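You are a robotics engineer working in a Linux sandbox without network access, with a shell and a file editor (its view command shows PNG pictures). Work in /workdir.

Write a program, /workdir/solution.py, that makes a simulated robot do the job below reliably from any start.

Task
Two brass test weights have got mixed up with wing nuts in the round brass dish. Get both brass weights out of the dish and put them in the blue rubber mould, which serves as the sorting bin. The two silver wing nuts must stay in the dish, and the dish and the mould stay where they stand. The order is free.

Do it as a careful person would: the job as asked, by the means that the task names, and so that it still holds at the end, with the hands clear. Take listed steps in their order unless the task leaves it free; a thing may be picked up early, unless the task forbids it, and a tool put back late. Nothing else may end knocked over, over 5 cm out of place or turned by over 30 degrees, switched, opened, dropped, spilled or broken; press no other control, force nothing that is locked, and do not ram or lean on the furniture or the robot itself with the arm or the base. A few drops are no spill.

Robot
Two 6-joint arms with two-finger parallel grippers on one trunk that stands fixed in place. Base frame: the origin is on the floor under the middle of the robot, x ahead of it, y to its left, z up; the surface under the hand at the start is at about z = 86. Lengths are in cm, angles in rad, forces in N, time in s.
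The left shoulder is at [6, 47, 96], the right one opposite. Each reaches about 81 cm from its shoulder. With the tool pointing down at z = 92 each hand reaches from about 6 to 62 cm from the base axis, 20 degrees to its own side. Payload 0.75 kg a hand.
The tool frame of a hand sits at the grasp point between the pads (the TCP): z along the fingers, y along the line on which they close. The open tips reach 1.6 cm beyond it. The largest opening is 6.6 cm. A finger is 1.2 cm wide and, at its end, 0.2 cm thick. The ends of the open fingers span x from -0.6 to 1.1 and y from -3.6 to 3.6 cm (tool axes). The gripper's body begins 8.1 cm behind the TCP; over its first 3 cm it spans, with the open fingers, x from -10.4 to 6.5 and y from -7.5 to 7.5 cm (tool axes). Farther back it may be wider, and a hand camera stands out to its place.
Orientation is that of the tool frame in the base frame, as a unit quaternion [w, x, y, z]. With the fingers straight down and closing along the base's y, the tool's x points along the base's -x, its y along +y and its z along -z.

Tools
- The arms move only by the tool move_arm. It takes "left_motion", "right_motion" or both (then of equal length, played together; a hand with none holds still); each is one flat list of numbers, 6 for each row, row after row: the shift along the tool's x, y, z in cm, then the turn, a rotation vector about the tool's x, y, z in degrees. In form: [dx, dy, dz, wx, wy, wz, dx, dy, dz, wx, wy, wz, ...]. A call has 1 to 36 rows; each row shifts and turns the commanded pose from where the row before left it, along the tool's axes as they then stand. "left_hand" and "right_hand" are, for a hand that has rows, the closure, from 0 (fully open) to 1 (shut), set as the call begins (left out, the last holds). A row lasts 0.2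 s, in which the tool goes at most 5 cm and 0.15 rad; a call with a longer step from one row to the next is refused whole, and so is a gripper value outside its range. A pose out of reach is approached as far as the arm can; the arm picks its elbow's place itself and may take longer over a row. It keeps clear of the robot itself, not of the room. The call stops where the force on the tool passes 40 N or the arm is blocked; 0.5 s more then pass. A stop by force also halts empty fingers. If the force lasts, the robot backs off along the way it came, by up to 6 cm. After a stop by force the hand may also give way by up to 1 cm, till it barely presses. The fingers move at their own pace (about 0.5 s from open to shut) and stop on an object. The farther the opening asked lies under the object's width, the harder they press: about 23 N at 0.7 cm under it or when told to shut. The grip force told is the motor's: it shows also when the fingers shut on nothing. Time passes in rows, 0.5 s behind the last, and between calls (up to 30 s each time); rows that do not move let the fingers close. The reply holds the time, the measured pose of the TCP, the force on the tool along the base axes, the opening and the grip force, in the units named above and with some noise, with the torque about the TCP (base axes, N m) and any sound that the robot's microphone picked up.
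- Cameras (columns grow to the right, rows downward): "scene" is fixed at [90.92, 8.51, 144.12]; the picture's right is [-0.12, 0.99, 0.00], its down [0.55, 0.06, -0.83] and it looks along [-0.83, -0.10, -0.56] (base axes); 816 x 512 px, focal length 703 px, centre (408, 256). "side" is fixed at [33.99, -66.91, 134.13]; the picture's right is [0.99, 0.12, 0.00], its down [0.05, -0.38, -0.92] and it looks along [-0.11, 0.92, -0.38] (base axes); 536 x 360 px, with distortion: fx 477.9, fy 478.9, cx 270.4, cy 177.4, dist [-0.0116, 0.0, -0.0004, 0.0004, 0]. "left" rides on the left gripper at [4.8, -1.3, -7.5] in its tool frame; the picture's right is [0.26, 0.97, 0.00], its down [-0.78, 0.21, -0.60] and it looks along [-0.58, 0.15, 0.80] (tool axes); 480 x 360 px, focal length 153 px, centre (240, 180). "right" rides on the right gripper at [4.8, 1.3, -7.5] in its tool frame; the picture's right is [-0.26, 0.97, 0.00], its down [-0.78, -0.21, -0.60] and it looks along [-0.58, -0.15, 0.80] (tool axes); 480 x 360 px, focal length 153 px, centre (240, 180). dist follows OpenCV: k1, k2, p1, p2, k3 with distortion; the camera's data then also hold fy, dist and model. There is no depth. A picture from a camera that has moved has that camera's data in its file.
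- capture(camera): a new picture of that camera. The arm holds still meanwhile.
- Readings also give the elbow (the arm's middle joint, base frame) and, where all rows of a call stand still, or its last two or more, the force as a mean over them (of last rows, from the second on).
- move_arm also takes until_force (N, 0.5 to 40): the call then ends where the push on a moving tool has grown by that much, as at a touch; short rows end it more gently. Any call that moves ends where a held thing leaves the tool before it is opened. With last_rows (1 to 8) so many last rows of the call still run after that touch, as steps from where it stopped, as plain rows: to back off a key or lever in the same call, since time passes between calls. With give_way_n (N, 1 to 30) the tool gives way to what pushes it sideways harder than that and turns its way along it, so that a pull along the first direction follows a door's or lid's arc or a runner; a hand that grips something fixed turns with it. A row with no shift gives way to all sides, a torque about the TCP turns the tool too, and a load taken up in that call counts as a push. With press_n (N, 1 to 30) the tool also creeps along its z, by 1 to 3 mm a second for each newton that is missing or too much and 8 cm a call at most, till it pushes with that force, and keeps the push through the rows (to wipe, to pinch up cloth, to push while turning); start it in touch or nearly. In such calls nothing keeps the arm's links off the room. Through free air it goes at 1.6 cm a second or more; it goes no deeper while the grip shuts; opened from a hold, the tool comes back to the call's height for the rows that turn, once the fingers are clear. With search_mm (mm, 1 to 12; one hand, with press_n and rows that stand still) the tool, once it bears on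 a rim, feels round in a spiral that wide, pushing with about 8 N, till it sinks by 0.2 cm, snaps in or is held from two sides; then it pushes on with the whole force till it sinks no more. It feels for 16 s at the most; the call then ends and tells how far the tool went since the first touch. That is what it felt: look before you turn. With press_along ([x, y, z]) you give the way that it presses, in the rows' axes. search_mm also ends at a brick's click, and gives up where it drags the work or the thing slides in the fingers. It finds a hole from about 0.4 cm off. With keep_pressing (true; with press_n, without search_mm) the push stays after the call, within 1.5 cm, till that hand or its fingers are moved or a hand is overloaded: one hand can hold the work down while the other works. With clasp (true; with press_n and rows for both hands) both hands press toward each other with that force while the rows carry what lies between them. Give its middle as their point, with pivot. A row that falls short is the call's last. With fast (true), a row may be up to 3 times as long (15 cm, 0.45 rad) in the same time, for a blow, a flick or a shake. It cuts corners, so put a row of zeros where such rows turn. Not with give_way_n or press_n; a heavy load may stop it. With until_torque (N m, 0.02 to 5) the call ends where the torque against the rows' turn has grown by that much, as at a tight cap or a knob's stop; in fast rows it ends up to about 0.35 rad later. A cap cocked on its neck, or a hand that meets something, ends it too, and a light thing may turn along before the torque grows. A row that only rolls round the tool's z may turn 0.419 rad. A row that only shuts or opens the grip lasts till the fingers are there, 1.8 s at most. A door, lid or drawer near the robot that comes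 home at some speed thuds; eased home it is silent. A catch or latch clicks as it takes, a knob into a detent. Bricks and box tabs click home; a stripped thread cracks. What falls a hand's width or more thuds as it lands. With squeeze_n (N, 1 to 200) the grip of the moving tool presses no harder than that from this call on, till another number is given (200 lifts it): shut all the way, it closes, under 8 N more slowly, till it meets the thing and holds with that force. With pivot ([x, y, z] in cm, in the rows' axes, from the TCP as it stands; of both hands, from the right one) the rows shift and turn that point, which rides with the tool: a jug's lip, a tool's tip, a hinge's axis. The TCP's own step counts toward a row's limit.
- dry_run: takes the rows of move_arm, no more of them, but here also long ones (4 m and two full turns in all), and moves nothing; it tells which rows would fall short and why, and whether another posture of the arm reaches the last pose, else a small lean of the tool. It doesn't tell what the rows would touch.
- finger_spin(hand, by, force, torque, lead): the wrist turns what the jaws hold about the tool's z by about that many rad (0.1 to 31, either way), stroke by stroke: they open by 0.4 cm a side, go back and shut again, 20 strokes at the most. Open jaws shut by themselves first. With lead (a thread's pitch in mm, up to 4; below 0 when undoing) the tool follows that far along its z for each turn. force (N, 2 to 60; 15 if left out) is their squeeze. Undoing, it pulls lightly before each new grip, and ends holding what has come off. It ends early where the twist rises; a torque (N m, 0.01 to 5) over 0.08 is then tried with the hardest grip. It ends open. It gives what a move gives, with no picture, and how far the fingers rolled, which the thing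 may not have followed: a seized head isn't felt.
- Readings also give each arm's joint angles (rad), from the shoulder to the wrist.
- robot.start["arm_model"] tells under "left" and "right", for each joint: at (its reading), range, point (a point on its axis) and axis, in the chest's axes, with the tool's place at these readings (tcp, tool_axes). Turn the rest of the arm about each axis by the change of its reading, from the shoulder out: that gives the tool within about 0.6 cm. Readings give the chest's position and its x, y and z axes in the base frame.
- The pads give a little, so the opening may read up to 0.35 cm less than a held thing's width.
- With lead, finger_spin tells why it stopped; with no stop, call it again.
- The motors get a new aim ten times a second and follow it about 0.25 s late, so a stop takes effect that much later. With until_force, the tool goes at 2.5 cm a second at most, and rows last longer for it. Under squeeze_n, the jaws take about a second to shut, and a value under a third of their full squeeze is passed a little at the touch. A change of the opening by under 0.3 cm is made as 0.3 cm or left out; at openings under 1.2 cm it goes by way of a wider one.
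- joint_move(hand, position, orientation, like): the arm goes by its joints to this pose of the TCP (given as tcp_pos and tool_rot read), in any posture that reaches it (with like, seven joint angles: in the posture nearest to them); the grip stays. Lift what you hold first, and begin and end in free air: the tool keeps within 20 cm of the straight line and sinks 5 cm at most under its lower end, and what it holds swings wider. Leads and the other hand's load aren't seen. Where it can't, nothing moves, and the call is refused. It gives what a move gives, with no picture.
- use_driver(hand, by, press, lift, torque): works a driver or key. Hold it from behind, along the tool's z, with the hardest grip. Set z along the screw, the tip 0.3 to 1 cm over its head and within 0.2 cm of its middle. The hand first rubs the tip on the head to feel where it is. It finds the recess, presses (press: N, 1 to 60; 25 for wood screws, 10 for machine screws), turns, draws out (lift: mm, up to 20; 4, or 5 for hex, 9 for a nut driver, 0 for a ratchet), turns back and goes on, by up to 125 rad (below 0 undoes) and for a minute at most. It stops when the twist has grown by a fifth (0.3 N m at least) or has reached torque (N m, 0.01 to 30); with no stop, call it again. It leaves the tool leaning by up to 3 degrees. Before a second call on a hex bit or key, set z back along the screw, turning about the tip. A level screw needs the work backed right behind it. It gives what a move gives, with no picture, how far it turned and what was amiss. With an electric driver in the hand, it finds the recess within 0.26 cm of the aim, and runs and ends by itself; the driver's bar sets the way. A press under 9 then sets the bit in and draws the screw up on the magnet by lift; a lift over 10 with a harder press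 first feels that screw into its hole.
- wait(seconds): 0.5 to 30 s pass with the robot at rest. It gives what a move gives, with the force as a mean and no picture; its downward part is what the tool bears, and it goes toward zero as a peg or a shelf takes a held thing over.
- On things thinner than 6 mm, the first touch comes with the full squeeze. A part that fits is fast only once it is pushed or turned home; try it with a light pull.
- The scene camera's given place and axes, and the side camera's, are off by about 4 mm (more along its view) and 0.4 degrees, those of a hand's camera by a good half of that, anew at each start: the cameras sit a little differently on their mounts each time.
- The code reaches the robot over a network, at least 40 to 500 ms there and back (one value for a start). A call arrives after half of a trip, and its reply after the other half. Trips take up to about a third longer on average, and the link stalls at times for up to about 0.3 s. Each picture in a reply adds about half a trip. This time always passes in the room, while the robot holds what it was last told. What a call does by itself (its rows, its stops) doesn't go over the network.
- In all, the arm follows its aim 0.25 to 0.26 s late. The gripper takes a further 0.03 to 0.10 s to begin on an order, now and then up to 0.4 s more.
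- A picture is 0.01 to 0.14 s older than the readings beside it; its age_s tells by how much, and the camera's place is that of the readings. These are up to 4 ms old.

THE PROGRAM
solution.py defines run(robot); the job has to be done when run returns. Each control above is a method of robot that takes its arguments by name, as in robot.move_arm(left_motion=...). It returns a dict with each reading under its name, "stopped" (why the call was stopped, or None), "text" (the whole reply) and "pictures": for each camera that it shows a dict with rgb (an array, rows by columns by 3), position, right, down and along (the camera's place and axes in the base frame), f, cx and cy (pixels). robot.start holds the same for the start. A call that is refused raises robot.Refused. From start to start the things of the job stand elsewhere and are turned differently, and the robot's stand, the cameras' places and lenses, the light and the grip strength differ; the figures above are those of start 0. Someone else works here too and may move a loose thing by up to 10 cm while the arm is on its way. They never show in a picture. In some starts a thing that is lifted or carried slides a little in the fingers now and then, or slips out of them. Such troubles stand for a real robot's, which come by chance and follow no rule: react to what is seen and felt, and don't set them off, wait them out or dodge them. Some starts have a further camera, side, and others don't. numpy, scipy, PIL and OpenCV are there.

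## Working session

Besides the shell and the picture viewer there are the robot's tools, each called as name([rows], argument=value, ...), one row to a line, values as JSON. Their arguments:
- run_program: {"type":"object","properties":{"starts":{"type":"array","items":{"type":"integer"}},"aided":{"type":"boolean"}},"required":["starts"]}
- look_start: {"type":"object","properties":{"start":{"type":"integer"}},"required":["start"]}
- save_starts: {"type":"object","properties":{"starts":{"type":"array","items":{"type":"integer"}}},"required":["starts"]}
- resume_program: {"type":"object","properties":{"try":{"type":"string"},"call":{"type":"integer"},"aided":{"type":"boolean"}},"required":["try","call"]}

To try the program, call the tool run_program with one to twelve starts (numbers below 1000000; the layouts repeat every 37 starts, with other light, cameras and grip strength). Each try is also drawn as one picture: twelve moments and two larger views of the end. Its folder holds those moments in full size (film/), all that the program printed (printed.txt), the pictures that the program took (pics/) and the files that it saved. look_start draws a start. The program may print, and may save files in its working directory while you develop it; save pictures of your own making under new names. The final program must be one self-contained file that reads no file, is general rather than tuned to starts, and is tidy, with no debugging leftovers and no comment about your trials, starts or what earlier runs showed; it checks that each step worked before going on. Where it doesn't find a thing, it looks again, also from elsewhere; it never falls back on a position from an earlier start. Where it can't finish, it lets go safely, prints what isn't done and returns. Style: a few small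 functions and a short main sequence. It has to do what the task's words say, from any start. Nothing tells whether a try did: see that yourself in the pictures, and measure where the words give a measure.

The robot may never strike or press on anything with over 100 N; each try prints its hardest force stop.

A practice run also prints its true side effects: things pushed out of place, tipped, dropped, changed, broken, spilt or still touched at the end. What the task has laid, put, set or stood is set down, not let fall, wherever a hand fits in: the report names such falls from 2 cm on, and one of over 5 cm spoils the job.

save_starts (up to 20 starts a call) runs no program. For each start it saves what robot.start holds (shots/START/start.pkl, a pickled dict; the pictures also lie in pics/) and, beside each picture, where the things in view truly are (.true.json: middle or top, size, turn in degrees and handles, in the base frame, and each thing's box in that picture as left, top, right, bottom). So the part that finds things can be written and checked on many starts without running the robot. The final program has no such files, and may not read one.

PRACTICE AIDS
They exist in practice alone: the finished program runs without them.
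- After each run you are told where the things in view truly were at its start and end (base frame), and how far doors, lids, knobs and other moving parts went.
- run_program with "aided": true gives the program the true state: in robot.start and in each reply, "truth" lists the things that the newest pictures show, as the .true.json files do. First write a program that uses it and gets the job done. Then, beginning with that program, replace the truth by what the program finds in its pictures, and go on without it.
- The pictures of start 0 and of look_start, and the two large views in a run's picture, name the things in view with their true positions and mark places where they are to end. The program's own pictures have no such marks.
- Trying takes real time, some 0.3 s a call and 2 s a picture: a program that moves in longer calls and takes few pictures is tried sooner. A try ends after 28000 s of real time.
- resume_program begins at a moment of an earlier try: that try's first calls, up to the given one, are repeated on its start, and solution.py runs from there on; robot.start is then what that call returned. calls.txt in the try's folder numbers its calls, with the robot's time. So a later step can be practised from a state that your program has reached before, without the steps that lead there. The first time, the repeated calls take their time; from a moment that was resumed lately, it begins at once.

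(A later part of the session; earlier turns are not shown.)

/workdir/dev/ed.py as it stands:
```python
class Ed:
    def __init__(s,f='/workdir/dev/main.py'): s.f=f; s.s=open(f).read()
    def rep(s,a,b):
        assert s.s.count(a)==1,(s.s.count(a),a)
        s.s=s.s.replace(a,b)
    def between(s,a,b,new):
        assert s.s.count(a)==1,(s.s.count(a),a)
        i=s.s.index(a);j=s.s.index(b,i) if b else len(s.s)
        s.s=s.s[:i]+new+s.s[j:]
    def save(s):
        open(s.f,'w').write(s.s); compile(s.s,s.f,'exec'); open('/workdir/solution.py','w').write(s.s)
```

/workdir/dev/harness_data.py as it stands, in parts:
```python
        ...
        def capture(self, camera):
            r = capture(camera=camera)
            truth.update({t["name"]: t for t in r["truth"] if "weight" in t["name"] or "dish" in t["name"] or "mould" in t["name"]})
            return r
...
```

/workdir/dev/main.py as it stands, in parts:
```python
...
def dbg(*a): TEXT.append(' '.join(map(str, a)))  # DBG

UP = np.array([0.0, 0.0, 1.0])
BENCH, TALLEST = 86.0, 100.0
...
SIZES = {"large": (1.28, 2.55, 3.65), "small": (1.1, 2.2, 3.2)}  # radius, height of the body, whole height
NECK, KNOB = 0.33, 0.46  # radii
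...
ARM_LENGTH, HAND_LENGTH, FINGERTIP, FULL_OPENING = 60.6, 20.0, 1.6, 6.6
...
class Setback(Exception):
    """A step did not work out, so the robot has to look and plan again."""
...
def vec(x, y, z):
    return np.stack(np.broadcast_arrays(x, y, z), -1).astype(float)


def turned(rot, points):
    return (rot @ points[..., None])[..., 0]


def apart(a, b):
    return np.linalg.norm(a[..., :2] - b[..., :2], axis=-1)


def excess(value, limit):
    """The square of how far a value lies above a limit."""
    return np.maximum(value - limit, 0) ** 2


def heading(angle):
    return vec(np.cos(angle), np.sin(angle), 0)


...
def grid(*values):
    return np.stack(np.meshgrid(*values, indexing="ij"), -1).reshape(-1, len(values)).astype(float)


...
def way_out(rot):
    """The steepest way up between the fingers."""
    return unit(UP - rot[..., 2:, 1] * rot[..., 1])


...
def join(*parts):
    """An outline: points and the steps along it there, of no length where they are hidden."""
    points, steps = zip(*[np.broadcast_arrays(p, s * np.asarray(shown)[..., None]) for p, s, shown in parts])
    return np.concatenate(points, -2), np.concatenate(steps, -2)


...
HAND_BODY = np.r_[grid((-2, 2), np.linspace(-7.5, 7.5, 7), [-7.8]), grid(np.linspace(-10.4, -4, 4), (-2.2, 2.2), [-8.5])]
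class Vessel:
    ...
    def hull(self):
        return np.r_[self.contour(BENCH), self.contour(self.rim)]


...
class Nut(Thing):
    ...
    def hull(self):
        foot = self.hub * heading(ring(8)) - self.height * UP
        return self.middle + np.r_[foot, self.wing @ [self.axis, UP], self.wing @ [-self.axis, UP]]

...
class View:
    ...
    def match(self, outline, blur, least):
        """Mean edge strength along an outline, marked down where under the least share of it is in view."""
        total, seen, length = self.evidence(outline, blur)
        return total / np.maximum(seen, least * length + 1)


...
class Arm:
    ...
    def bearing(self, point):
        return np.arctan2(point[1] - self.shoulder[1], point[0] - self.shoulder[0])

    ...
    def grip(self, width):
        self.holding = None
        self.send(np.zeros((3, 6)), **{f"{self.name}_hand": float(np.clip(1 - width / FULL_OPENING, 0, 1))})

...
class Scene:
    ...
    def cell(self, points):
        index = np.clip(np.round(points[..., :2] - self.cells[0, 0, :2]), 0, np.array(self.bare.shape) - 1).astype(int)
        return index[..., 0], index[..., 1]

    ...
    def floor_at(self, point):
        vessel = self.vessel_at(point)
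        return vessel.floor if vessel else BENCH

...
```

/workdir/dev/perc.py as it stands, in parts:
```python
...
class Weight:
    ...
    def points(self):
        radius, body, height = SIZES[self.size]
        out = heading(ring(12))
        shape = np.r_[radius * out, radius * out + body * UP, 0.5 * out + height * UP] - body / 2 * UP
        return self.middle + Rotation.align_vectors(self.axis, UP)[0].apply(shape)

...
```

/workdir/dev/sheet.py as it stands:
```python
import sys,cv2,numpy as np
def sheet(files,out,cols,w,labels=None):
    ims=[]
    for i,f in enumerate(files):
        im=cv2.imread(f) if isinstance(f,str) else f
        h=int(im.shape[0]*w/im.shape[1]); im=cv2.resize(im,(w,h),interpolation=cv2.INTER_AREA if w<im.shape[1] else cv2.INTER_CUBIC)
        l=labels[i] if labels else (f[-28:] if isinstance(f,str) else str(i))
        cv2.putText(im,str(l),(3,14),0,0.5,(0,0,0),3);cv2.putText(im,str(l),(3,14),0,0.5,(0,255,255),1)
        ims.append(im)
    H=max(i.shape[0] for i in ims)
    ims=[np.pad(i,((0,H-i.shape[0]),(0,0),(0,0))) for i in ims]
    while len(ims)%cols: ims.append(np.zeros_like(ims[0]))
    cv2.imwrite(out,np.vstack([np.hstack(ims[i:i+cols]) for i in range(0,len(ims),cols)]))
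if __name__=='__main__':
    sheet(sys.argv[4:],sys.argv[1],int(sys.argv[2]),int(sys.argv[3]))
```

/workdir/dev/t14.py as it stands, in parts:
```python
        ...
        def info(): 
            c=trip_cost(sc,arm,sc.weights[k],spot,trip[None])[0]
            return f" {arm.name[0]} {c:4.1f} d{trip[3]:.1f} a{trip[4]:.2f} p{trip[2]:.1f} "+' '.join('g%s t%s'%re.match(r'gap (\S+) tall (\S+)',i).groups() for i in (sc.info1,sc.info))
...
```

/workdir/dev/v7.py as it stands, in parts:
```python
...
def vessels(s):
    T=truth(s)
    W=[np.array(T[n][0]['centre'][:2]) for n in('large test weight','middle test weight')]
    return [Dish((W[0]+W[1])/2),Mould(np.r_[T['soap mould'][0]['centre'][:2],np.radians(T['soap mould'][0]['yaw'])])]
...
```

View /workdir/dev/a.png

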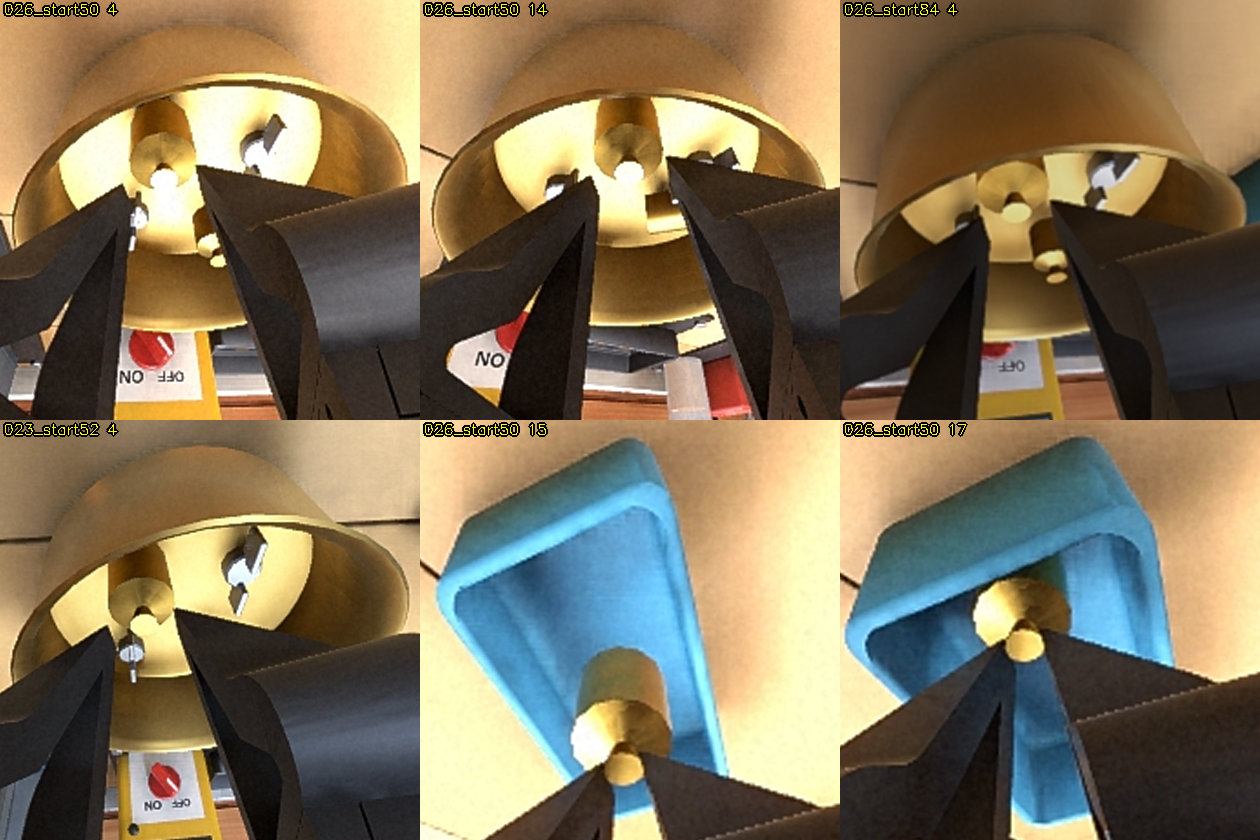

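```bash
cd /workdir; python3 - <<'E'
import glob,re,numpy as np
np.set_printoptions(precision=2,suppress=True)
def V(l): return [np.array(list(map(float,x.split()))) for x in re.findall(r'\[(.*?)\]',l)]
for d in sorted(glob.glob('runs/02[1-6]_*')):
    try: L=open(d+'/dbg.txt').read().split('\n')
    except: continue
    o=None
    for l in L:
        if l.startswith('TRIP'): k=l.split()[1]; h={'large':3.65-1.275,'small':2.1}[k]; tz=0
        if 'track' in l: tz+=V(l)[0][2]
        if 'gripped' in l and 'span 0.92' in l:
            m,a=V(l);o=f'{d[5:]} {k} w {l.split()[1]} dz {tz:.2f} top {m+h*a}'
        elif o and 'hold' in l:
            m,a=V(l);o+=f' {(m+h*a)[[0,2]]}'
        elif o and ('release' in l or 'SETBACK' in l):
            print(o,l[8:30] if 'SETB' in l else '');o=None
E
python3 dev/crop.py 4 026_start50:10,19,21,22,27,28,29,30
```

```text
021_start10 small w 0.88 dz -0.12 top [0.13 0.04 1.2 ] [0.12 1.11] [0.26 1.12] [-0.03  1.6 ] [-0.03  1.6 ] 
021_start10 large w 0.9 dz -0.24 top [0.25 0.09 0.92] [0.3  1.02] [0.28 0.97] [0.12 1.36] [0.31 0.83] 
021_start21 small w 0.84 dz 0.08 top [0.28 0.05 0.97] the weight slipped out
021_start21 large w 0.88 dz -0.29 top [ 0.39 -0.04  0.79] [0.48 0.73] [0.58 0.58] [0.53 0.71] [0.45 0.76] 
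021_start24 large w 0.86 dz 0.00 top [0.3  0.02 1.06] [0.4  0.87] [0.32 1.12] [0.38 0.84] [0.34 1.07] 
021_start24 small w 0.86 dz 0.07 top [0.34 0.08 1.17] [0.14 1.14] [0.19 1.17] [0.22 1.14] [0.1  1.38] 
021_start3 large w 0.89 dz -0.22 top [0.43 0.02 1.1 ] [0.35 1.42] [0.44 1.6 ] [0.27 1.31] [0.38 1.59] 
021_start3 small w 0.86 dz 0.04 top [ 0.19 -0.06  0.91] [0.02 1.39] [-0.02  1.67] [-0.02  1.79] [0.04 1.43] 
021_start32 large w 0.88 dz -0.15 top [-0.03  0.22  1.04] [0.19 0.81] [0.09 0.95] [0.21 0.64] [0.21 0.64] 
021_start32 small w 0.88 dz 0.01 top [ 0.32 -0.01  1.13] [0.41 1.27] [0.33 1.21] [0.39 0.86] [0.39 0.86] 
022_start1 large w 0.89 dz -0.34 top [ 0.27 -0.09  1.09] HARNESS dropped it ove
022_start15 large w 0.87 dz -0.31 top [0.08 0.16 1.06] HARNESS dropped it ove
022_start23 large w 0.88 dz -0.18 top [0.33 0.01 1.02] HARNESS dropped it ove
022_start30 large w 0.88 dz -0.08 top [0.43 0.07 1.  ] HARNESS dropped it ove
022_start30 small w 0.0 dz 0.04 top [ 0.02 -0.08  0.79] the grip missed the we
022_start30 small w 2.07 dz -0.08 top [0.19 0.09 0.77] the grip missed the we
022_start30 small w 0.84 dz -0.25 top [ 0.12 -0.08  1.15] [-0.13  1.62] [-0.23  1.92] [-0.33  2.12] [-0.18  1.69] 
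022_start31 large w 0.89 dz 0.16 top [0.35 0.04 0.93] HARNESS dropped it ove
022_start34 large w 0.87 dz -0.06 top [0.47 0.18 0.98] the weight slipped out
022_start36 large w 0.87 dz -0.21 top [0.28 0.   0.95] HARNESS dropped it ove
023_start39 large w 0.86 dz -0.09 top [0.5  0.05 1.03] [0.36 1.37] [0.49 1.09] [0.8 0.9] [0.68 0.79] 
023_start44 large w 0.88 dz -0.37 top [ 0.41 -0.18  1.08] the weight slipped out
023_start44 small w 0.84 dz -0.09 top [0.46 0.23 1.04] the weight slipped out
023_start47 small w 0.83 dz -0.08 top [ 0.35 -0.03  1.09] [0.39 1.16] [0.28 1.25] [0.22 1.3 ] [0.22 1.3 ] 
023_start47 large w 0.88 dz -0.27 top [ 0.64 -0.06  1.05] [0.5  0.97] [0.52 1.22] [0.6  0.96] [0.6  0.96] 
023_start50 large w 0.86 dz -0.05 top [ 0.62 -0.05  1.06] the weight slipped out
023_start51 small w 0.84 dz -0.04 top [0.46 0.01 0.97] [0.46 0.93] [0.41 1.07] [0.53 0.71] [0.5  0.83] 
023_start52 large w 0.0 dz -0.22 top [0.44 0.07 1.04] the grip missed the we
023_start52 large w 0.86 dz -0.28 top [0.29 0.11 1.14] [0.13 1.5 ] [0.19 1.48] [0.21 1.56] [0.18 1.42] 
023_start53 large w 0.9 dz -0.09 top [ 0.52 -0.06  1.11] [0.41 1.46] [0.52 1.27] [0.38 1.45] [0.43 1.55] 
023_start54 large w 0.88 dz -0.28 top [ 0.4  -0.15  1.19] [0.36 1.49] [0.17 1.78] [0.4  1.25] [0.4  1.25] 
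023_start69 small w 0.84 dz -0.16 top [0.4  0.03 1.22] [0.55 1.28] [0.68 1.1 ] [0.52 1.27] [0.52 1.27] 
023_start69 large w 0.87 dz -0.15 top [0.44 0.14 1.06] the weight slipped out
023_start69 large w 0.87 dz -0.12 top [ 0.68 -0.14  1.01] the weight slipped out
026_start106 small w 0.87 dz 0.01 top [0.45 0.14 0.95] [0.31 1.02] [0.37 1.14] [0.37 1.14] [0.37 1.14] 
026_start106 large w 0.87 dz -0.20 top [0.54 0.06 1.02] [0.4  1.25] [0.42 1.38] [0.34 1.32] [0.34 1.32] 
026_start143 large w 0.87 dz -0.13 top [0.6  0.05 1.28] [0.37 1.51] [0.44 1.42] [0.44 1.42] [0.44 1.42] 
026_start143 small w 0.86 dz 0.02 top [0.46 0.21 0.97] [0.47 1.  ] [0.44 1.3 ] [0.5  1.03] [0.5  1.03] 
026_start50 large w 0.0 dz -0.24 top [0.38 0.16 1.14] the grip missed the we
026_start50 large w 0.86 dz -0.25 top [ 0.59 -0.01  1.02] [0.54 1.18] [0.6  0.92] [0.64 0.9 ] [0.8  0.63] 
026_start69 small w 0.87 dz -0.07 top [0.41 0.15 1.02] [0.31 1.28] [0.29 1.3 ] [0.39 1.  ] [0.39 1.  ] 
026_start69 large w 0.87 dz -0.12 top [0.55 0.06 1.12] [0.38 1.24] [0.33 1.49] [0.36 1.25] [0.36 1.25] 
026_start81 large w 0.88 dz -0.16 top [ 0.45 -0.06  0.85] [0.37 1.28] [0.34 1.14] [0.45 0.85] [0.45 0.85] 
026_start81 small w 0.88 dz -0.04 top [ 0.28 -0.01  0.93] [0.27 1.07] [0.33 0.78] [0.32 0.77] [0.28 0.92] 
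026_start84 large w 0.0 dz -0.04 top [0.61 0.04 1.18] the grip missed the we
026_start84 small w 0.86 dz -0.10 top [0.5  0.04 1.22] the weight slipped out
026_start84 small w 0.86 dz -0.12 top [0.47 0.02 1.07] [0.38 1.42] [0.38 1.42] [0.36 1.51] [0.23 1.49] 
026_start84 large w 0.86 dz -0.19 top [0.59 0.1  0.87] [0.38 1.32] [0.38 1.28] [0.34 1.35] [0.34 1.35] 
```

View /workdir/dev/a.png

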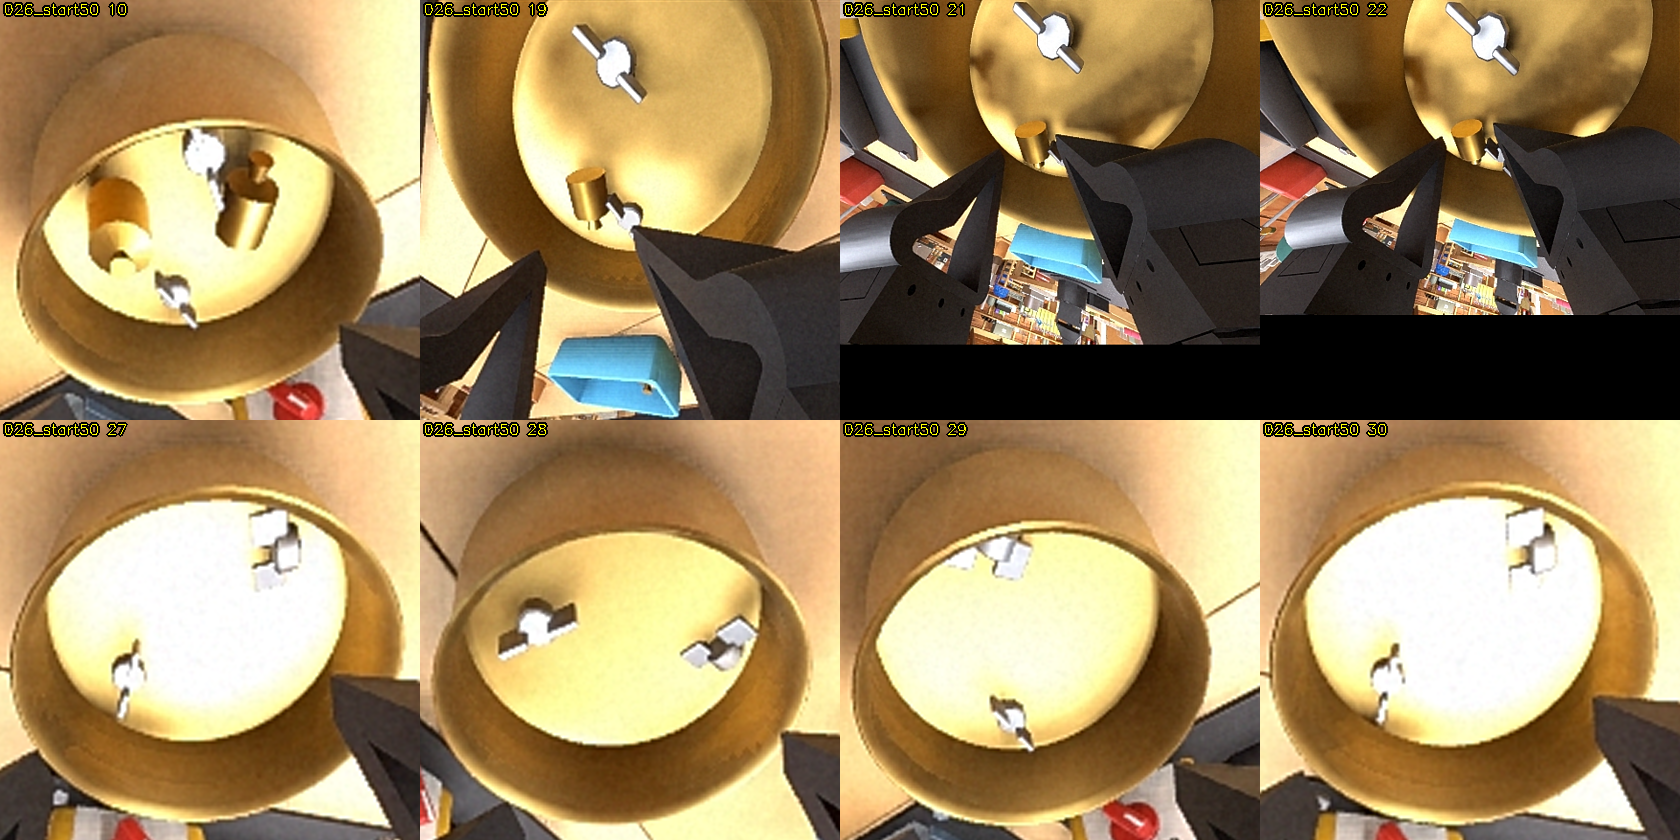

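```bash
cd /workdir; cat runs/01[3-9]_*/dbg.txt runs/02*_*/dbg.txt 2>/dev/null | grep gripped | awk '{print $2}' | sort -n | uniq -c | awk '{printf "%s:%s ", $2, $1}'; echo; ls runs/026_start50/pics | sed -n 50,64p | tr '\n' ' '; cat dev/t14.py
```

```text
0.0:6 0.83:1 0.84:5 0.86:11 0.87:10 0.88:11 0.89:3 0.9:2 2.05:4 2.06:5 2.07:14 2.08:32 2.09:13 2.1:4 2.11:3 2.46:2 2.47:2 2.48:37 2.49:7 2.5:17 2.51:8 2.52:1 3.12:1 3.43:1 3.53:1 3.54:1 3.55:1 
076_right.png 082_right.json 082_right.png 085_right.json 085_right.png 087_right.json 087_right.png 089_right.json 089_right.png 094_right.json 094_right.png 101_right.json 101_right.png 103_right.json 103_right.png from t8 import *
import re
from multiprocessing import Pool
def one(s):
    sc,arms=scene_of(s,('scene',));o=f'{s:2d}'
    for k in ('large','small'):
        TEXT.clear()
        try: arm,trip,spot=plan_route(sc,arms,sc.weights[k])
        except Setback as e: o+=str(e);continue
        def info(): 
            c=trip_cost(sc,arm,sc.weights[k],spot,trip[None])[0]
            return f" {arm.name[0]} {c:4.1f} d{trip[3]:.1f} a{trip[4]:.2f} p{trip[2]:.1f} "+' '.join('g%s t%s'%re.match(r'gap (\S+) tall (\S+)',i).groups() for i in (sc.info1,sc.info))
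        o+=' |'+info()
        if spot is not None:
            o+=f' via {spot[:2]} '+[t for t in TEXT if 'handover' in t][0].split('room')[1][:5]
            w=Weight(k,spot+SIZES[k][1]/2*UP,UP);sc.weights[k]=w;arm,trip,spot=plan_route(sc,arms,w);o+=info()
        pos,rot,span=grasp_pose(arm,sc.weights[k],trip);held=sc.weights[k].in_hand(pos,rot)
        w=held.moved(*set_down_pose(sc,arm,held,None,trip[6:]));sc.weights[k]=Weight(k,np.r_[w.middle[:2],86.5+SIZES[k][1]/2],UP)
    return o
if __name__=='__main__': print(*Pool(2).map(one,range(37)),sep='\n')
```

```bash
cd /workdir; sed -n 84,93p runs/026_start50/calls.txt; cat > solution.py <<'E'
import numpy as np
def run(robot):
    def tell(r):
        r = robot.capture(camera="right")
        print([(t["name"][:8], t["centre"], t["yaw"]) for t in r["truth"] if "nut" in t["name"] or "middle" in t["name"]])
    tell(0)
    r = robot.move_arm(right_motion=[0]*18, right_hand=1.0); print(r["right_gripper_width"]); tell(0)
    for i in range(3):
        r = robot.move_arm(right_motion=[0,0,-0.9,0,0,0]*2); print(r["right_gripper_width"], r["right_tcp_pos"]); tell(0)
E
```

```text
84 154.1 s move_arm
85 154.4 s capture
86 155.8 s move_arm
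87 156.1 s capture
88 157.9 s move_arm
89 160.3 s move_arm
90 162.1 s move_arm
91 165.7 s move_arm
92 167.1 s move_arm
93 167.3 s capture
```

resume_program(try="026_start50", call=89, aided=true)

```text
start 50: the program ran to its end; ended at 167 s after 9 calls; force stops 0; side effects: wing nuts tipped; wing nuts was pushed out of place; weights is still touched; picture: runs/027_start50/film.png
truly, at the start (base frame, cm): middle test weight middle [62.5, -15.7, 88.0], turned -6.0 degrees; soap mould middle [47.4, 0.6, 88.5], turned 61.0 degrees; large test weight middle [57.1, -19.2, 88.2], turned -6.0 degrees; diesel injector middle [50.3, 21.6, 92.5], turned -6.0 degrees; diesel injector middle [50.7, 25.6, 92.5], turned -6.0 degrees; workshop rag middle [42.7, -38.6, 86.1], its own corners [[34.6, -47.2, 86.1], [49.3, -48.0, 86.1], [50.5, -30.3, 86.1], [35.8, -29.5, 86.2]], 100% lying open; wing nut middle [57.6, -14.7, 87.2], turned -6.0 degrees; diesel injector middle [51.1, 29.6, 92.5], turned -6.0 degrees; brass dish middle [59.8, -17.5, 88.9], turned -6.0 degrees; injector rack middle [50.9, 27.6, 88.0], turned -6.0 degrees; diesel injector middle [51.5, 33.6, 92.5], turned -6.0 degrees; wing nut middle [62.0, -20.2, 87.2], turned -6.0 degrees; blow booth door middle [63.3, -43.1, 97.7], turned to 0.0 degrees (shut 0.0, open 105.0)
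truly, at the end (base frame, cm): middle test weight middle [57.2, -17.9, 97.8], turned -138.0 degrees; soap mould middle [47.4, 0.6, 88.5], turned 61.0 degrees; large test weight middle [45.0, -2.6, 88.3], turned 4.0 degrees; brass dish middle [59.8, -17.4, 88.9], turned -5.0 degrees; wing nut middle [55.7, -15.5, 87.2], turned -155.0 degrees; wing nut middle [62.1, -20.2, 87.2], turned -5.0 degrees; battery charger switch middle [71.5, -18.6, 90.5], turned to -0.0 degrees (shut 0.0, open 70.0); blow booth door middle [63.3, -43.1, 97.7], turned to 0.0 degrees (shut 0.0, open 105.0); workshop rag middle [42.7, -38.6, 86.1], its own corners [[34.6, -47.2, 86.1], [49.3, -48.0, 86.1], [50.5, -30.3, 86.1], [35.8, -29.5, 86.2]], 100% lying open; diesel injector middle [51.1, 29.6, 92.5], turned -6.0 degrees; diesel injector middle [51.5, 33.6, 92.5], turned -6.0 degrees; diesel injector middle [50.7, 25.6, 92.5], turned -6.0 degrees; diesel injector middle [50.3, 21.6, 92.5], turned -6.0 degrees; injector rack middle [50.9, 27.6, 88.0], turned -6.0 degrees; rusty pipe nipple middle [51.8, 47.4, 87.3], turned 84.0 degrees; rusty coach bolt middle [51.8, 53.2, 86.9], turned 85.0 degrees
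truly, parts that move: blow booth door turns from 0 (shut) to 105 (open) degrees: 0 at the start, 0 to 0 on the way, 0 at the end; vice crank turns from 0 (shut) to 360 (open) degrees: 0 at the start, 0 to 0 on the way, 0 at the end; bench vice jaw slides from 0 (shut) to 56 (open) mm: 0 at the start, 0 to 0 on the way, 0 at the end; battery charger switch turns from 0 (shut) to 70 (open) degrees: -0 at the start, -0 to -0 on the way, -0 at the end; blow booth air valve turns from 0 (shut) to 90 (open) degrees: 0 at the start, 0 to 0 on the way, 0 at the end; injector tester pump lever turns from 0 (shut) to 40 (open) degrees: -0 at the start, -0 to -0 on the way, -0 at the end
[('middle t', [58.4, -16.1, 93.3], -138.0), ('wing nut', [55.7, -15.5, 87.2], -155.0), ('wing nut', [62.1, -20.2, 87.2], -5.0)]
2.09
[('middle t', [58.4, -16.1, 93.3], -138.0), ('wing nut', [55.7, -15.5, 87.2], -155.0), ('wing nut', [62.1, -20.2, 87.2], -5.0)]
2.09 [58.16, -17.59, 96.14]
[('middle t', [58.0, -16.6, 94.9], -138.0), ('wing nut', [55.7, -15.5, 87.2], -155.0), ('wing nut', [62.1, -20.2, 87.2], -5.0)]
2.09 [57.76, -18.25, 97.27]
[('middle t', [57.6, -17.3, 96.0], -138.0), ('wing nut', [55.7, -15.5, 87.2], -155.0), ('wing nut', [62.1, -20.2, 87.2], -5.0)]
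2.09 [57.4, -18.86, 99.05]
[('middle t', [57.2, -17.9, 97.8], -138.0), ('wing nut', [55.7, -15.5, 87.2], -155.0), ('wing nut', [62.1, -20.2, 87.2], -5.0)]
```

resume_program(try="026_start50", call=87, aided=true)

```text
start 50: the program ran to its end; ended at 163 s after 9 calls; force stops 0; side effects: weights is still touched; picture: runs/028_start50/film.png
truly, at the start (base frame, cm): middle test weight middle [62.5, -15.7, 88.0], turned -6.0 degrees; soap mould middle [47.4, 0.6, 88.5], turned 61.0 degrees; large test weight middle [57.1, -19.2, 88.2], turned -6.0 degrees; diesel injector middle [50.3, 21.6, 92.5], turned -6.0 degrees; diesel injector middle [50.7, 25.6, 92.5], turned -6.0 degrees; workshop rag middle [42.7, -38.6, 86.1], its own corners [[34.6, -47.2, 86.1], [49.3, -48.0, 86.1], [50.5, -30.3, 86.1], [35.8, -29.5, 86.2]], 100% lying open; wing nut middle [57.6, -14.7, 87.2], turned -6.0 degrees; diesel injector middle [51.1, 29.6, 92.5], turned -6.0 degrees; brass dish middle [59.8, -17.5, 88.9], turned -6.0 degrees; injector rack middle [50.9, 27.6, 88.0], turned -6.0 degrees; diesel injector middle [51.5, 33.6, 92.5], turned -6.0 degrees; wing nut middle [62.0, -20.2, 87.2], turned -6.0 degrees; blow booth door middle [63.3, -43.1, 97.7], turned to 0.0 degrees (shut 0.0, open 105.0)
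truly, at the end (base frame, cm): middle test weight middle [58.9, -16.0, 89.5], turned -138.0 degrees; soap mould middle [47.4, 0.6, 88.5], turned 61.0 degrees; large test weight middle [45.0, -2.6, 88.3], turned 4.0 degrees; brass dish middle [59.8, -17.4, 88.9], turned -5.0 degrees; wing nut middle [62.0, -20.2, 87.2], turned -5.0 degrees; battery charger switch middle [71.5, -18.6, 90.5], turned to -0.0 degrees (shut 0.0, open 70.0); blow booth door middle [63.3, -43.1, 97.7], turned to 0.0 degrees (shut 0.0, open 105.0); workshop rag middle [42.7, -38.6, 86.1], its own corners [[34.6, -47.2, 86.1], [49.3, -48.0, 86.1], [50.5, -30.3, 86.1], [35.8, -29.5, 86.2]], 100% lying open; diesel injector middle [51.1, 29.6, 92.5], turned -6.0 degrees; diesel injector middle [51.5, 33.6, 92.5], turned -6.0 degrees; diesel injector middle [50.7, 25.6, 92.5], turned -6.0 degrees; diesel injector middle [50.3, 21.6, 92.5], turned -6.0 degrees; injector rack middle [50.9, 27.6, 88.0], turned -6.0 degrees; rusty pipe nipple middle [51.8, 47.4, 87.3], turned 84.0 degrees; rusty coach bolt middle [51.8, 53.2, 86.9], turned 85.0 degrees; injector tester pump lever middle [76.2, 17.1, 109.9], turned to -0.0 degrees (shut 0.0, open 40.0)
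truly, parts that move: blow booth door turns from 0 (shut) to 105 (open) degrees: 0 at the start, 0 to 0 on the way, 0 at the end; vice crank turns from 0 (shut) to 360 (open) degrees: 0 at the start, 0 to 0 on the way, 0 at the end; bench vice jaw slides from 0 (shut) to 56 (open) mm: 0 at the start, 0 to 0 on the way, 0 at the end; battery charger switch turns from 0 (shut) to 70 (open) degrees: -0 at the start, -0 to -0 on the way, -0 at the end; blow booth air valve turns from 0 (shut) to 90 (open) degrees: 0 at the start, 0 to 0 on the way, 0 at the end; injector tester pump lever turns from 0 (shut) to 40 (open) degrees: -0 at the start, -0 to -0 on the way, -0 at the end
[('middle t', [59.8, -14.5, 87.5], -138.0), ('wing nut', [57.3, -14.9, 87.2], -18.0), ('wing nut', [62.1, -20.2, 87.2], -5.0)]
2.12
[('middle t', [59.9, -14.4, 87.5], -138.0), ('wing nut', [57.1, -15.2, 87.2], 7.0), ('wing nut', [62.0, -20.2, 87.2], -5.0)]
2.12 [59.69, -15.63, 88.81]
[('middle t', [59.5, -14.7, 87.5], -138.0), ('wing nut', [56.7, -15.4, 87.2], 1.0), ('wing nut', [62.0, -20.2, 87.2], -5.0)]
2.12 [59.53, -16.29, 89.49]
[('middle t', [59.3, -15.4, 88.2], -138.0), ('wing nut', [56.5, -15.6, 87.2], -11.0), ('wing nut', [62.0, -20.2, 87.2], -5.0)]
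2.12 [59.11, -16.87, 90.81]
[('middle t', [58.9, -16.0, 89.5], -138.0), ('wing nut', [56.4, -15.6, 87.2], -14.0), ('wing nut', [62.0, -20.2, 87.2], -5.0)]
```

```bash
cd /workdir/dev; python3 - <<'E'
from ed import Ed
e=Ed()
e.between('''    def gap(self, points, camera, target, name):''','''    def handover_spot''','''    def wall_gap(self, points, camera, target):
        """The least gap from each set of points, and from each camera's housing, to the floor and the vessels' walls."""
        z = points[..., 2]
        gaps = [z - self.floor_at(target) + 0.4]
        for vessel in self.vessels.values():
            outside, beside = vessel.outside(points), abs(vessel.outside(camera) + vessel.wall / 2) - vessel.wall / 2
            gaps.append(np.maximum(-outside - vessel.wall if vessel.outside(target) < 0 else outside, z - vessel.rim))
            gaps.append(np.maximum(beside, camera[..., 2] - vessel.rim) - 1.1 + 0 * z)
        return np.min(gaps, axis=(0, 2))

    def risk(self, arm, pos, rot, span, play, thing, goal=None):
        """What speaks against each tool pose at a thing, or with it at a goal: tight gaps, the arm's posture, past failures."""
        pos, rot, load = pos[:, None], rot[:, None], [] if goal is None else [thing.hull()]
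        fingers = pos + turned(rot, opened(FINGER_BACKS, span + play))
        sweep = [pos + turned(rot, opened(PADS, span + share * play)) for share in (0, 0.5, 1)]
        body, camera = pos + turned(rot, HAND_BODY), pos + turned(rot, arm.camera)
        gap = self.wall_gap(np.concatenate([fingers, body] + load, 1), camera, goal if load else thing.middle)
        lower, upper = np.concatenate([fingers] + sweep + load, 1), np.concatenate([fingers[:, 8::9], body, camera - UP], 1)
        tall = np.clip(ndimage.maximum_filter(self.tops, 3)[self.cell(upper)] - np.maximum(upper[..., 2], BENCH + 6), 0, 2).sum(1)
        stretch, bend = arm.stretch(pos, rot)[:, 0], arm.bend(pos, rot)[:, 0]
        cost = (10 * excess(0.8, gap) + 60 * excess(-0.1, gap) + 2 * np.log1p(tall)
                + 0.25 * excess(stretch, 56.5) + 8 * excess(stretch, 58.2) + 1000 * excess(0.4, bend))
        self.info = f"gap {gap[0]:.2f} tall {tall[0]:.1f} stretch {stretch[0]:.1f} bend {bend[0]:.2f} pos {pos[0, 0]}"  # DBG
        for other in (*self.weights.values(), *self.nuts.values()):
            if other.name != thing.name and apart(other.middle, pos).min() < 8:
                near = other.gap(lower).min(1)
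                cost += 10 * excess(0.8, near) + 80 * excess(0.35 if isinstance(other, Nut) else 0, near)
                if near[0] < 0.8: self.info = self.info.replace("pos", f"{other.name} {near[0]:.2f} pos")  # DBG
        for place, facing in self.failed_poses:
            cost += 5 * (apart(pos[:, 0], place) < 2) * np.exp(-((rot - facing) ** 2).sum((1, 2, 3)) / 0.3)
        return cost

''')
e.rep('''FINGER_BACKS = finger_points''','''def opened(points, widths):
    """Points of the shut fingers, at each of the openings."""
    return points + np.sign(points) * vec(0, widths[:, None] / 2, 0)


PADS = grid((-0.1, 0.4, 0.9), (-0.05, 0.05), (FINGERTIP, FINGERTIP - 0.6))
FINGER_BACKS = finger_points''')
e.rep('scene.risk(arm, pos, rot, span + play, weight, scene','scene.risk(arm, pos, rot, span, play, weight, scene')
e.rep('scene.risk(arm, pos, rot, span + play, weight) +','scene.risk(arm, pos, rot, span, play, weight) +')
e.rep('scene.risk(arm, pos, rot, opening, replace','scene.risk(arm, pos, rot, opening, 0, replace')
e.rep('''        over, hinge = pos + height * way_out(rot), np.cross(heading(self.bearing(pos)), UP)
''','''        over, hinge = pos + height * (UP if self.holding else way_out(rot)), np.cross(heading(self.bearing(pos)), UP)
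''')
e.rep('FINGERTIP - 0.5)), rot, 2 * KNOB','FINGERTIP - 0.8)), rot, 2 * KNOB')
e.between('''        if abs(arm.width - span + 0.1) > 0.5:''','''        arm.holding = held.moved''','''        by_knob = trip[3] < 0 and KNOB < arm.width < 4 * KNOB
        held.name = weight.name if by_knob else weight_of_width(arm.width)
        if not held.name or abs(arm.width - span + 0.1) > 0.55 and not by_knob:
            arm.grip(opening)
            raise Setback("the grip missed the weight")
        self.scene.weights = {name: w for name, w in self.scene.weights.items() if name not in (weight.name, held.name)}
''')
e.rep('''def grasp_pose(arm''','''def weight_of_width(width):
    """The weight that a grip of this width holds, across or by its ends, with nothing else between the pads; or None."""
    return next((name for name, (radius, _, height) in SIZES.items()
                 for size in (2 * radius, height) if -0.25 < width - size < 0.03), None)


def grasp_pose(arm''')
e.save()
E
python3 - <<'E'
s=open('/workdir/dev/t14.py').read()
s=s.replace("""' '.join('g%s t%s'%re.match(r'gap (\\S+) tall (\\S+)',i).groups() for i in (sc.info1,sc.info))""","""' '.join('g%s t%s%s'%re.match(r'gap (\\S+) tall (\\S+) .*bend \\S+(.*) pos',i).groups() for i in (sc.info1,sc.info))""")
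open('/workdir/dev/t14.py','w').write(s)
E
time OMP_NUM_THREADS=1 python3 t14.py
```

```text
 0 | l  5.4 d1.5 a0.45 p1.1 g0.51 t0.0 one nut 0.77 g0.66 t0.0 | l  9.1 d-1.0 a0.40 p1.5 g0.67 t0.0 g0.75 t0.0
 1 | r 16.4 d-1.0 a0.45 p1.3 g0.46 t0.0 g0.62 t0.0 | r  1.4 d1.5 a0.41 p1.4 g0.65 t0.0 g0.73 t0.0 via [45. -1.]  6.0  l  5.8 d1.2 a0.44 p1.7 g1.17 t0.0 g0.63 t0.0
 2 | r  8.2 d-1.0 a0.40 p1.7 g0.80 t0.0 g0.72 t0.0 | r  7.1 d1.1 a0.46 p1.6 g1.21 t0.0 g0.47 t0.0
 3 | r  5.6 d1.6 a0.45 p1.4 g0.58 t0.0 g0.62 t0.0 | r  4.8 d1.2 a0.40 p1.7 g0.83 t0.0 g0.62 t0.0
 4 | r  6.2 d1.2 a0.45 p1.4 g0.35 t0.0 g0.73 t0.0 via [39.  3.]  6.0  l  1.0 d2.1 a0.40 p1.7 g0.80 t0.0 g0.68 t0.0 | r  1.9 d1.6 a0.40 p1.6 g0.77 t0.0 other nut 0.76 g0.72 t0.0 via [39.  3.]  6.0  l  2.4 d1.5 a0.40 p1.7 g1.09 t0.0 g0.72 t0.0 large 0.64
 5 | r 11.5 d-1.0 a0.43 p1.5 g0.73 t0.0 g0.71 t0.0 | r  9.9 d1.1 a0.46 p1.7 g0.81 t0.0 g0.41 t0.0 large 0.67
 6 | r 10.7 d-1.0 a0.41 p1.2 g0.66 t0.0 g0.73 t0.0 | r  5.9 d1.5 a0.38 p1.6 g0.81 t0.0 g0.71 t2.0
 7 | r 14.0 d-1.0 a0.50 p1.4 g0.55 t0.0 g0.65 t0.0 | r 13.8 d-1.0 a0.41 p1.6 g0.77 t0.0 g0.66 t0.0
 8 | r  6.7 d1.6 a0.42 p1.4 g0.63 t0.0 g0.43 t0.0 | r  6.5 d1.1 a0.40 p1.7 g0.75 t0.0 g0.43 t0.0
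 9 | r 10.8 d-1.0 a0.43 p1.7 g0.79 t1.2 g0.71 t0.0 | r  8.0 d1.1 a0.40 p1.5 g0.79 t0.0 g0.46 t0.0 large 0.73
10 | r 14.6 d-1.0 a0.48 p1.5 g0.35 t0.0 g0.68 t0.0 | r 19.0 d-1.0 a0.37 p1.0 g0.20 t0.0 g0.68 t0.0
11 | r  9.9 d-1.0 a0.42 p1.7 g0.70 t0.0 g0.69 t0.0 | r  9.2 d1.2 a0.42 p1.3 g0.74 t0.0 other nut 0.70 g0.41 t0.0 large 0.66
12 | r 16.1 d-1.0 a0.49 p1.0 g0.34 t0.0 g0.66 t0.0 | r  1.9 d1.6 a0.40 p1.6 g0.77 t0.0 other nut 0.75 g0.73 t0.0 via [39.  2.]  8.5  l  6.4 d1.2 a0.43 p1.7 g1.22 t0.0 g0.53 t0.0 large 0.75
13 | r  8.4 d-1.0 a0.42 p1.6 g0.60 t0.0 g0.73 t0.0 | r  6.0 d1.1 a0.41 p1.7 g0.85 t0.0 g0.50 t0.0 large 0.79
14 | r  5.6 d1.6 a0.40 p1.7 g0.64 t0.0 g0.66 t2.0 | r  4.3 d1.2 a0.45 p1.6 g1.13 t0.0 g0.66 t0.0 large 0.65
15 | r 10.5 d-1.0 a0.41 p1.7 g0.63 t0.0 g0.70 t0.0 | r  1.9 d1.6 a0.41 p1.6 g0.77 t0.0 other nut 0.77 g0.73 t0.0 via [41. -1.]  4.5  l  1.1 d1.5 a0.40 p1.7 g0.88 t0.0 g0.73 t0.0 large 0.76
16 | r  8.4 d-1.0 a0.40 p1.7 g0.74 t0.0 g0.72 t0.0 via [44.  3.]  7.8  l  1.0 d2.0 a0.40 p1.7 g0.90 t0.0 g0.67 t0.0 | r  2.9 d1.4 a0.40 p1.7 g0.73 t0.0 other nut 0.76 g0.73 t0.0 via [44.  3.]  7.8  l  2.5 d1.4 a0.38 p1.6 g1.11 t0.0 g0.61 t0.0 large 0.63
17 | r 11.7 d-1.0 a0.43 p1.5 g0.53 t0.0 g0.69 t0.0 | r  8.4 d1.1 a0.47 p1.6 g0.78 t0.0 g0.54 t0.0 large 0.73
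18 | r  4.8 d2.0 a0.40 p1.4 g0.70 t0.0 g0.60 t2.0 | r  4.9 d1.1 a0.41 p1.5 g0.72 t0.0 other nut 0.73 g0.69 t2.0 large 0.79
19 | r 16.1 d-1.0 a0.52 p1.3 g0.45 t0.0 g0.66 t0.0 | r  2.7 d1.5 a0.41 p1.6 g0.75 t0.0 one nut 0.79 other nut 0.75 g0.72 t0.0 via [44.  7.]  5.8  l  6.7 d1.2 a0.45 p1.7 g1.20 t0.0 g0.52 t0.0
20 | r  3.5 d2.0 a0.44 p1.5 g0.63 t0.0 g0.73 t0.0 via [39.  3.]  5.0  l  1.0 d1.9 a0.40 p1.7 g1.03 t0.0 g0.70 t0.0 | r  0.9 d1.7 a0.39 p1.7 g0.77 t0.0 g0.72 t0.0 via [39.  3.]  5.0  l  3.0 d1.3 a0.39 p1.7 g1.27 t0.0 g0.83 t0.0 large 0.76
21 | r  6.5 d1.6 a0.44 p1.4 g0.64 t2.0 one nut 0.75 g0.64 t0.0 | r  3.2 d1.5 a0.40 p1.7 g0.77 t0.0 one nut 0.79 g0.72 t0.0 large 0.70
22 | r  1.3 d1.9 a0.41 p1.6 g0.74 t0.0 g0.60 t0.0 | r  2.6 d1.4 a0.43 p1.7 g0.94 t0.0 g0.69 t0.0 large 0.58
23 | r  8.7 d-1.0 a0.40 p1.7 g0.76 t0.0 g0.71 t0.0 | r  3.8 d1.4 a0.42 p1.6 g0.83 t0.0 g0.70 t0.0 large 0.74
24 | l  2.0 d2.0 a0.42 p1.6 g0.79 t0.0 g0.64 t0.0 | l  3.7 d1.2 a0.42 p1.3 g0.59 t0.0 g0.81 t0.0 large 0.64
25 | l  5.3 d1.6 a0.39 p1.2 g0.57 t0.0 other nut 0.73 g0.78 t0.0 | l  3.7 d1.2 a0.41 p1.5 g0.67 t0.0 g0.74 t0.0 large 0.72
26 | l  5.7 d1.9 a0.34 p1.1 g0.59 t2.0 other nut 0.68 g0.72 t0.0 | r  5.4 d1.3 a0.44 p1.6 g0.96 t0.0 g0.71 t0.0 large 0.61
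27 | r 10.6 d-1.0 a0.43 p1.6 g0.67 t0.0 g0.68 t0.0 | r  4.2 d1.4 a0.43 p1.7 g0.91 t0.0 g0.59 t0.0 large 0.73
28 | r  2.3 d2.0 a0.44 p1.4 g0.59 t0.0 g0.72 t0.0 via [41. -1.]  7.0  l  1.2 d2.0 a0.40 p1.6 g0.87 t0.0 g0.70 t0.0 | r  7.2 d1.2 a0.42 p1.6 g0.82 t0.0 g0.54 t0.0 large 0.61
29 | r  2.8 d1.6 a0.42 p1.6 g0.62 t0.0 g0.59 t0.0 | r  2.7 d1.5 a0.40 p1.6 g0.78 t0.0 g0.69 t0.0 large 0.71
30 | r 11.7 d-1.0 a0.42 p1.2 g0.54 t0.0 g0.70 t0.0 | r  1.3 d1.7 a0.39 p1.6 g0.74 t0.0 g0.74 t0.0 via [39.  2.]  6.0  l  3.4 d1.4 a0.40 p1.7 g1.02 t0.0 g0.70 t0.0
31 | r  5.0 d1.7 a0.44 p1.4 g0.72 t0.0 g0.57 t0.0 | r  4.5 d1.3 a0.40 p1.6 g0.88 t0.0 g0.57 t0.0 large 0.76
32 | r 15.1 d-1.0 a0.50 p1.3 g0.43 t0.0 g0.70 t0.0 | r 16.2 d-1.0 a0.47 p1.7 g0.36 t0.0 g0.66 t0.0
33 | r  4.2 d1.6 a0.45 p1.3 g0.41 t0.0 g0.70 t0.0 via [39.  2.]  8.0  l  5.3 d1.5 a0.42 p1.6 g1.41 t0.0 g0.51 t0.0 | r  1.4 d1.7 a0.40 p1.7 g0.77 t0.0 other nut 0.80 g0.72 t0.0 via [39.  2.]  8.0  l  5.5 d1.2 a0.38 p1.6 g1.29 t0.0 g0.48 t0.0
34 | r  7.0 d1.2 a0.41 p1.6 g0.49 t0.0 g0.47 t0.0 | r  4.4 d1.1 a0.42 p1.7 g1.18 t0.0 g0.62 t0.0 large 0.76
35 | r 10.2 d-1.0 a0.42 p1.7 g0.63 t0.0 g0.69 t0.0 | r  5.6 d1.4 a0.43 p1.6 g0.86 t0.0 other nut 0.79 g0.66 t0.0 large 0.74
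36 | r  5.3 d1.7 a0.40 p1.4 g0.55 t0.0 other nut 0.80 g0.66 t0.0 | r  6.2 d1.3 a0.41 p1.6 g1.03 t0.0 g0.70 t2.0 large 0.61
real	5m53.869s
user	10m50.571s
sys	0m9.615s
```

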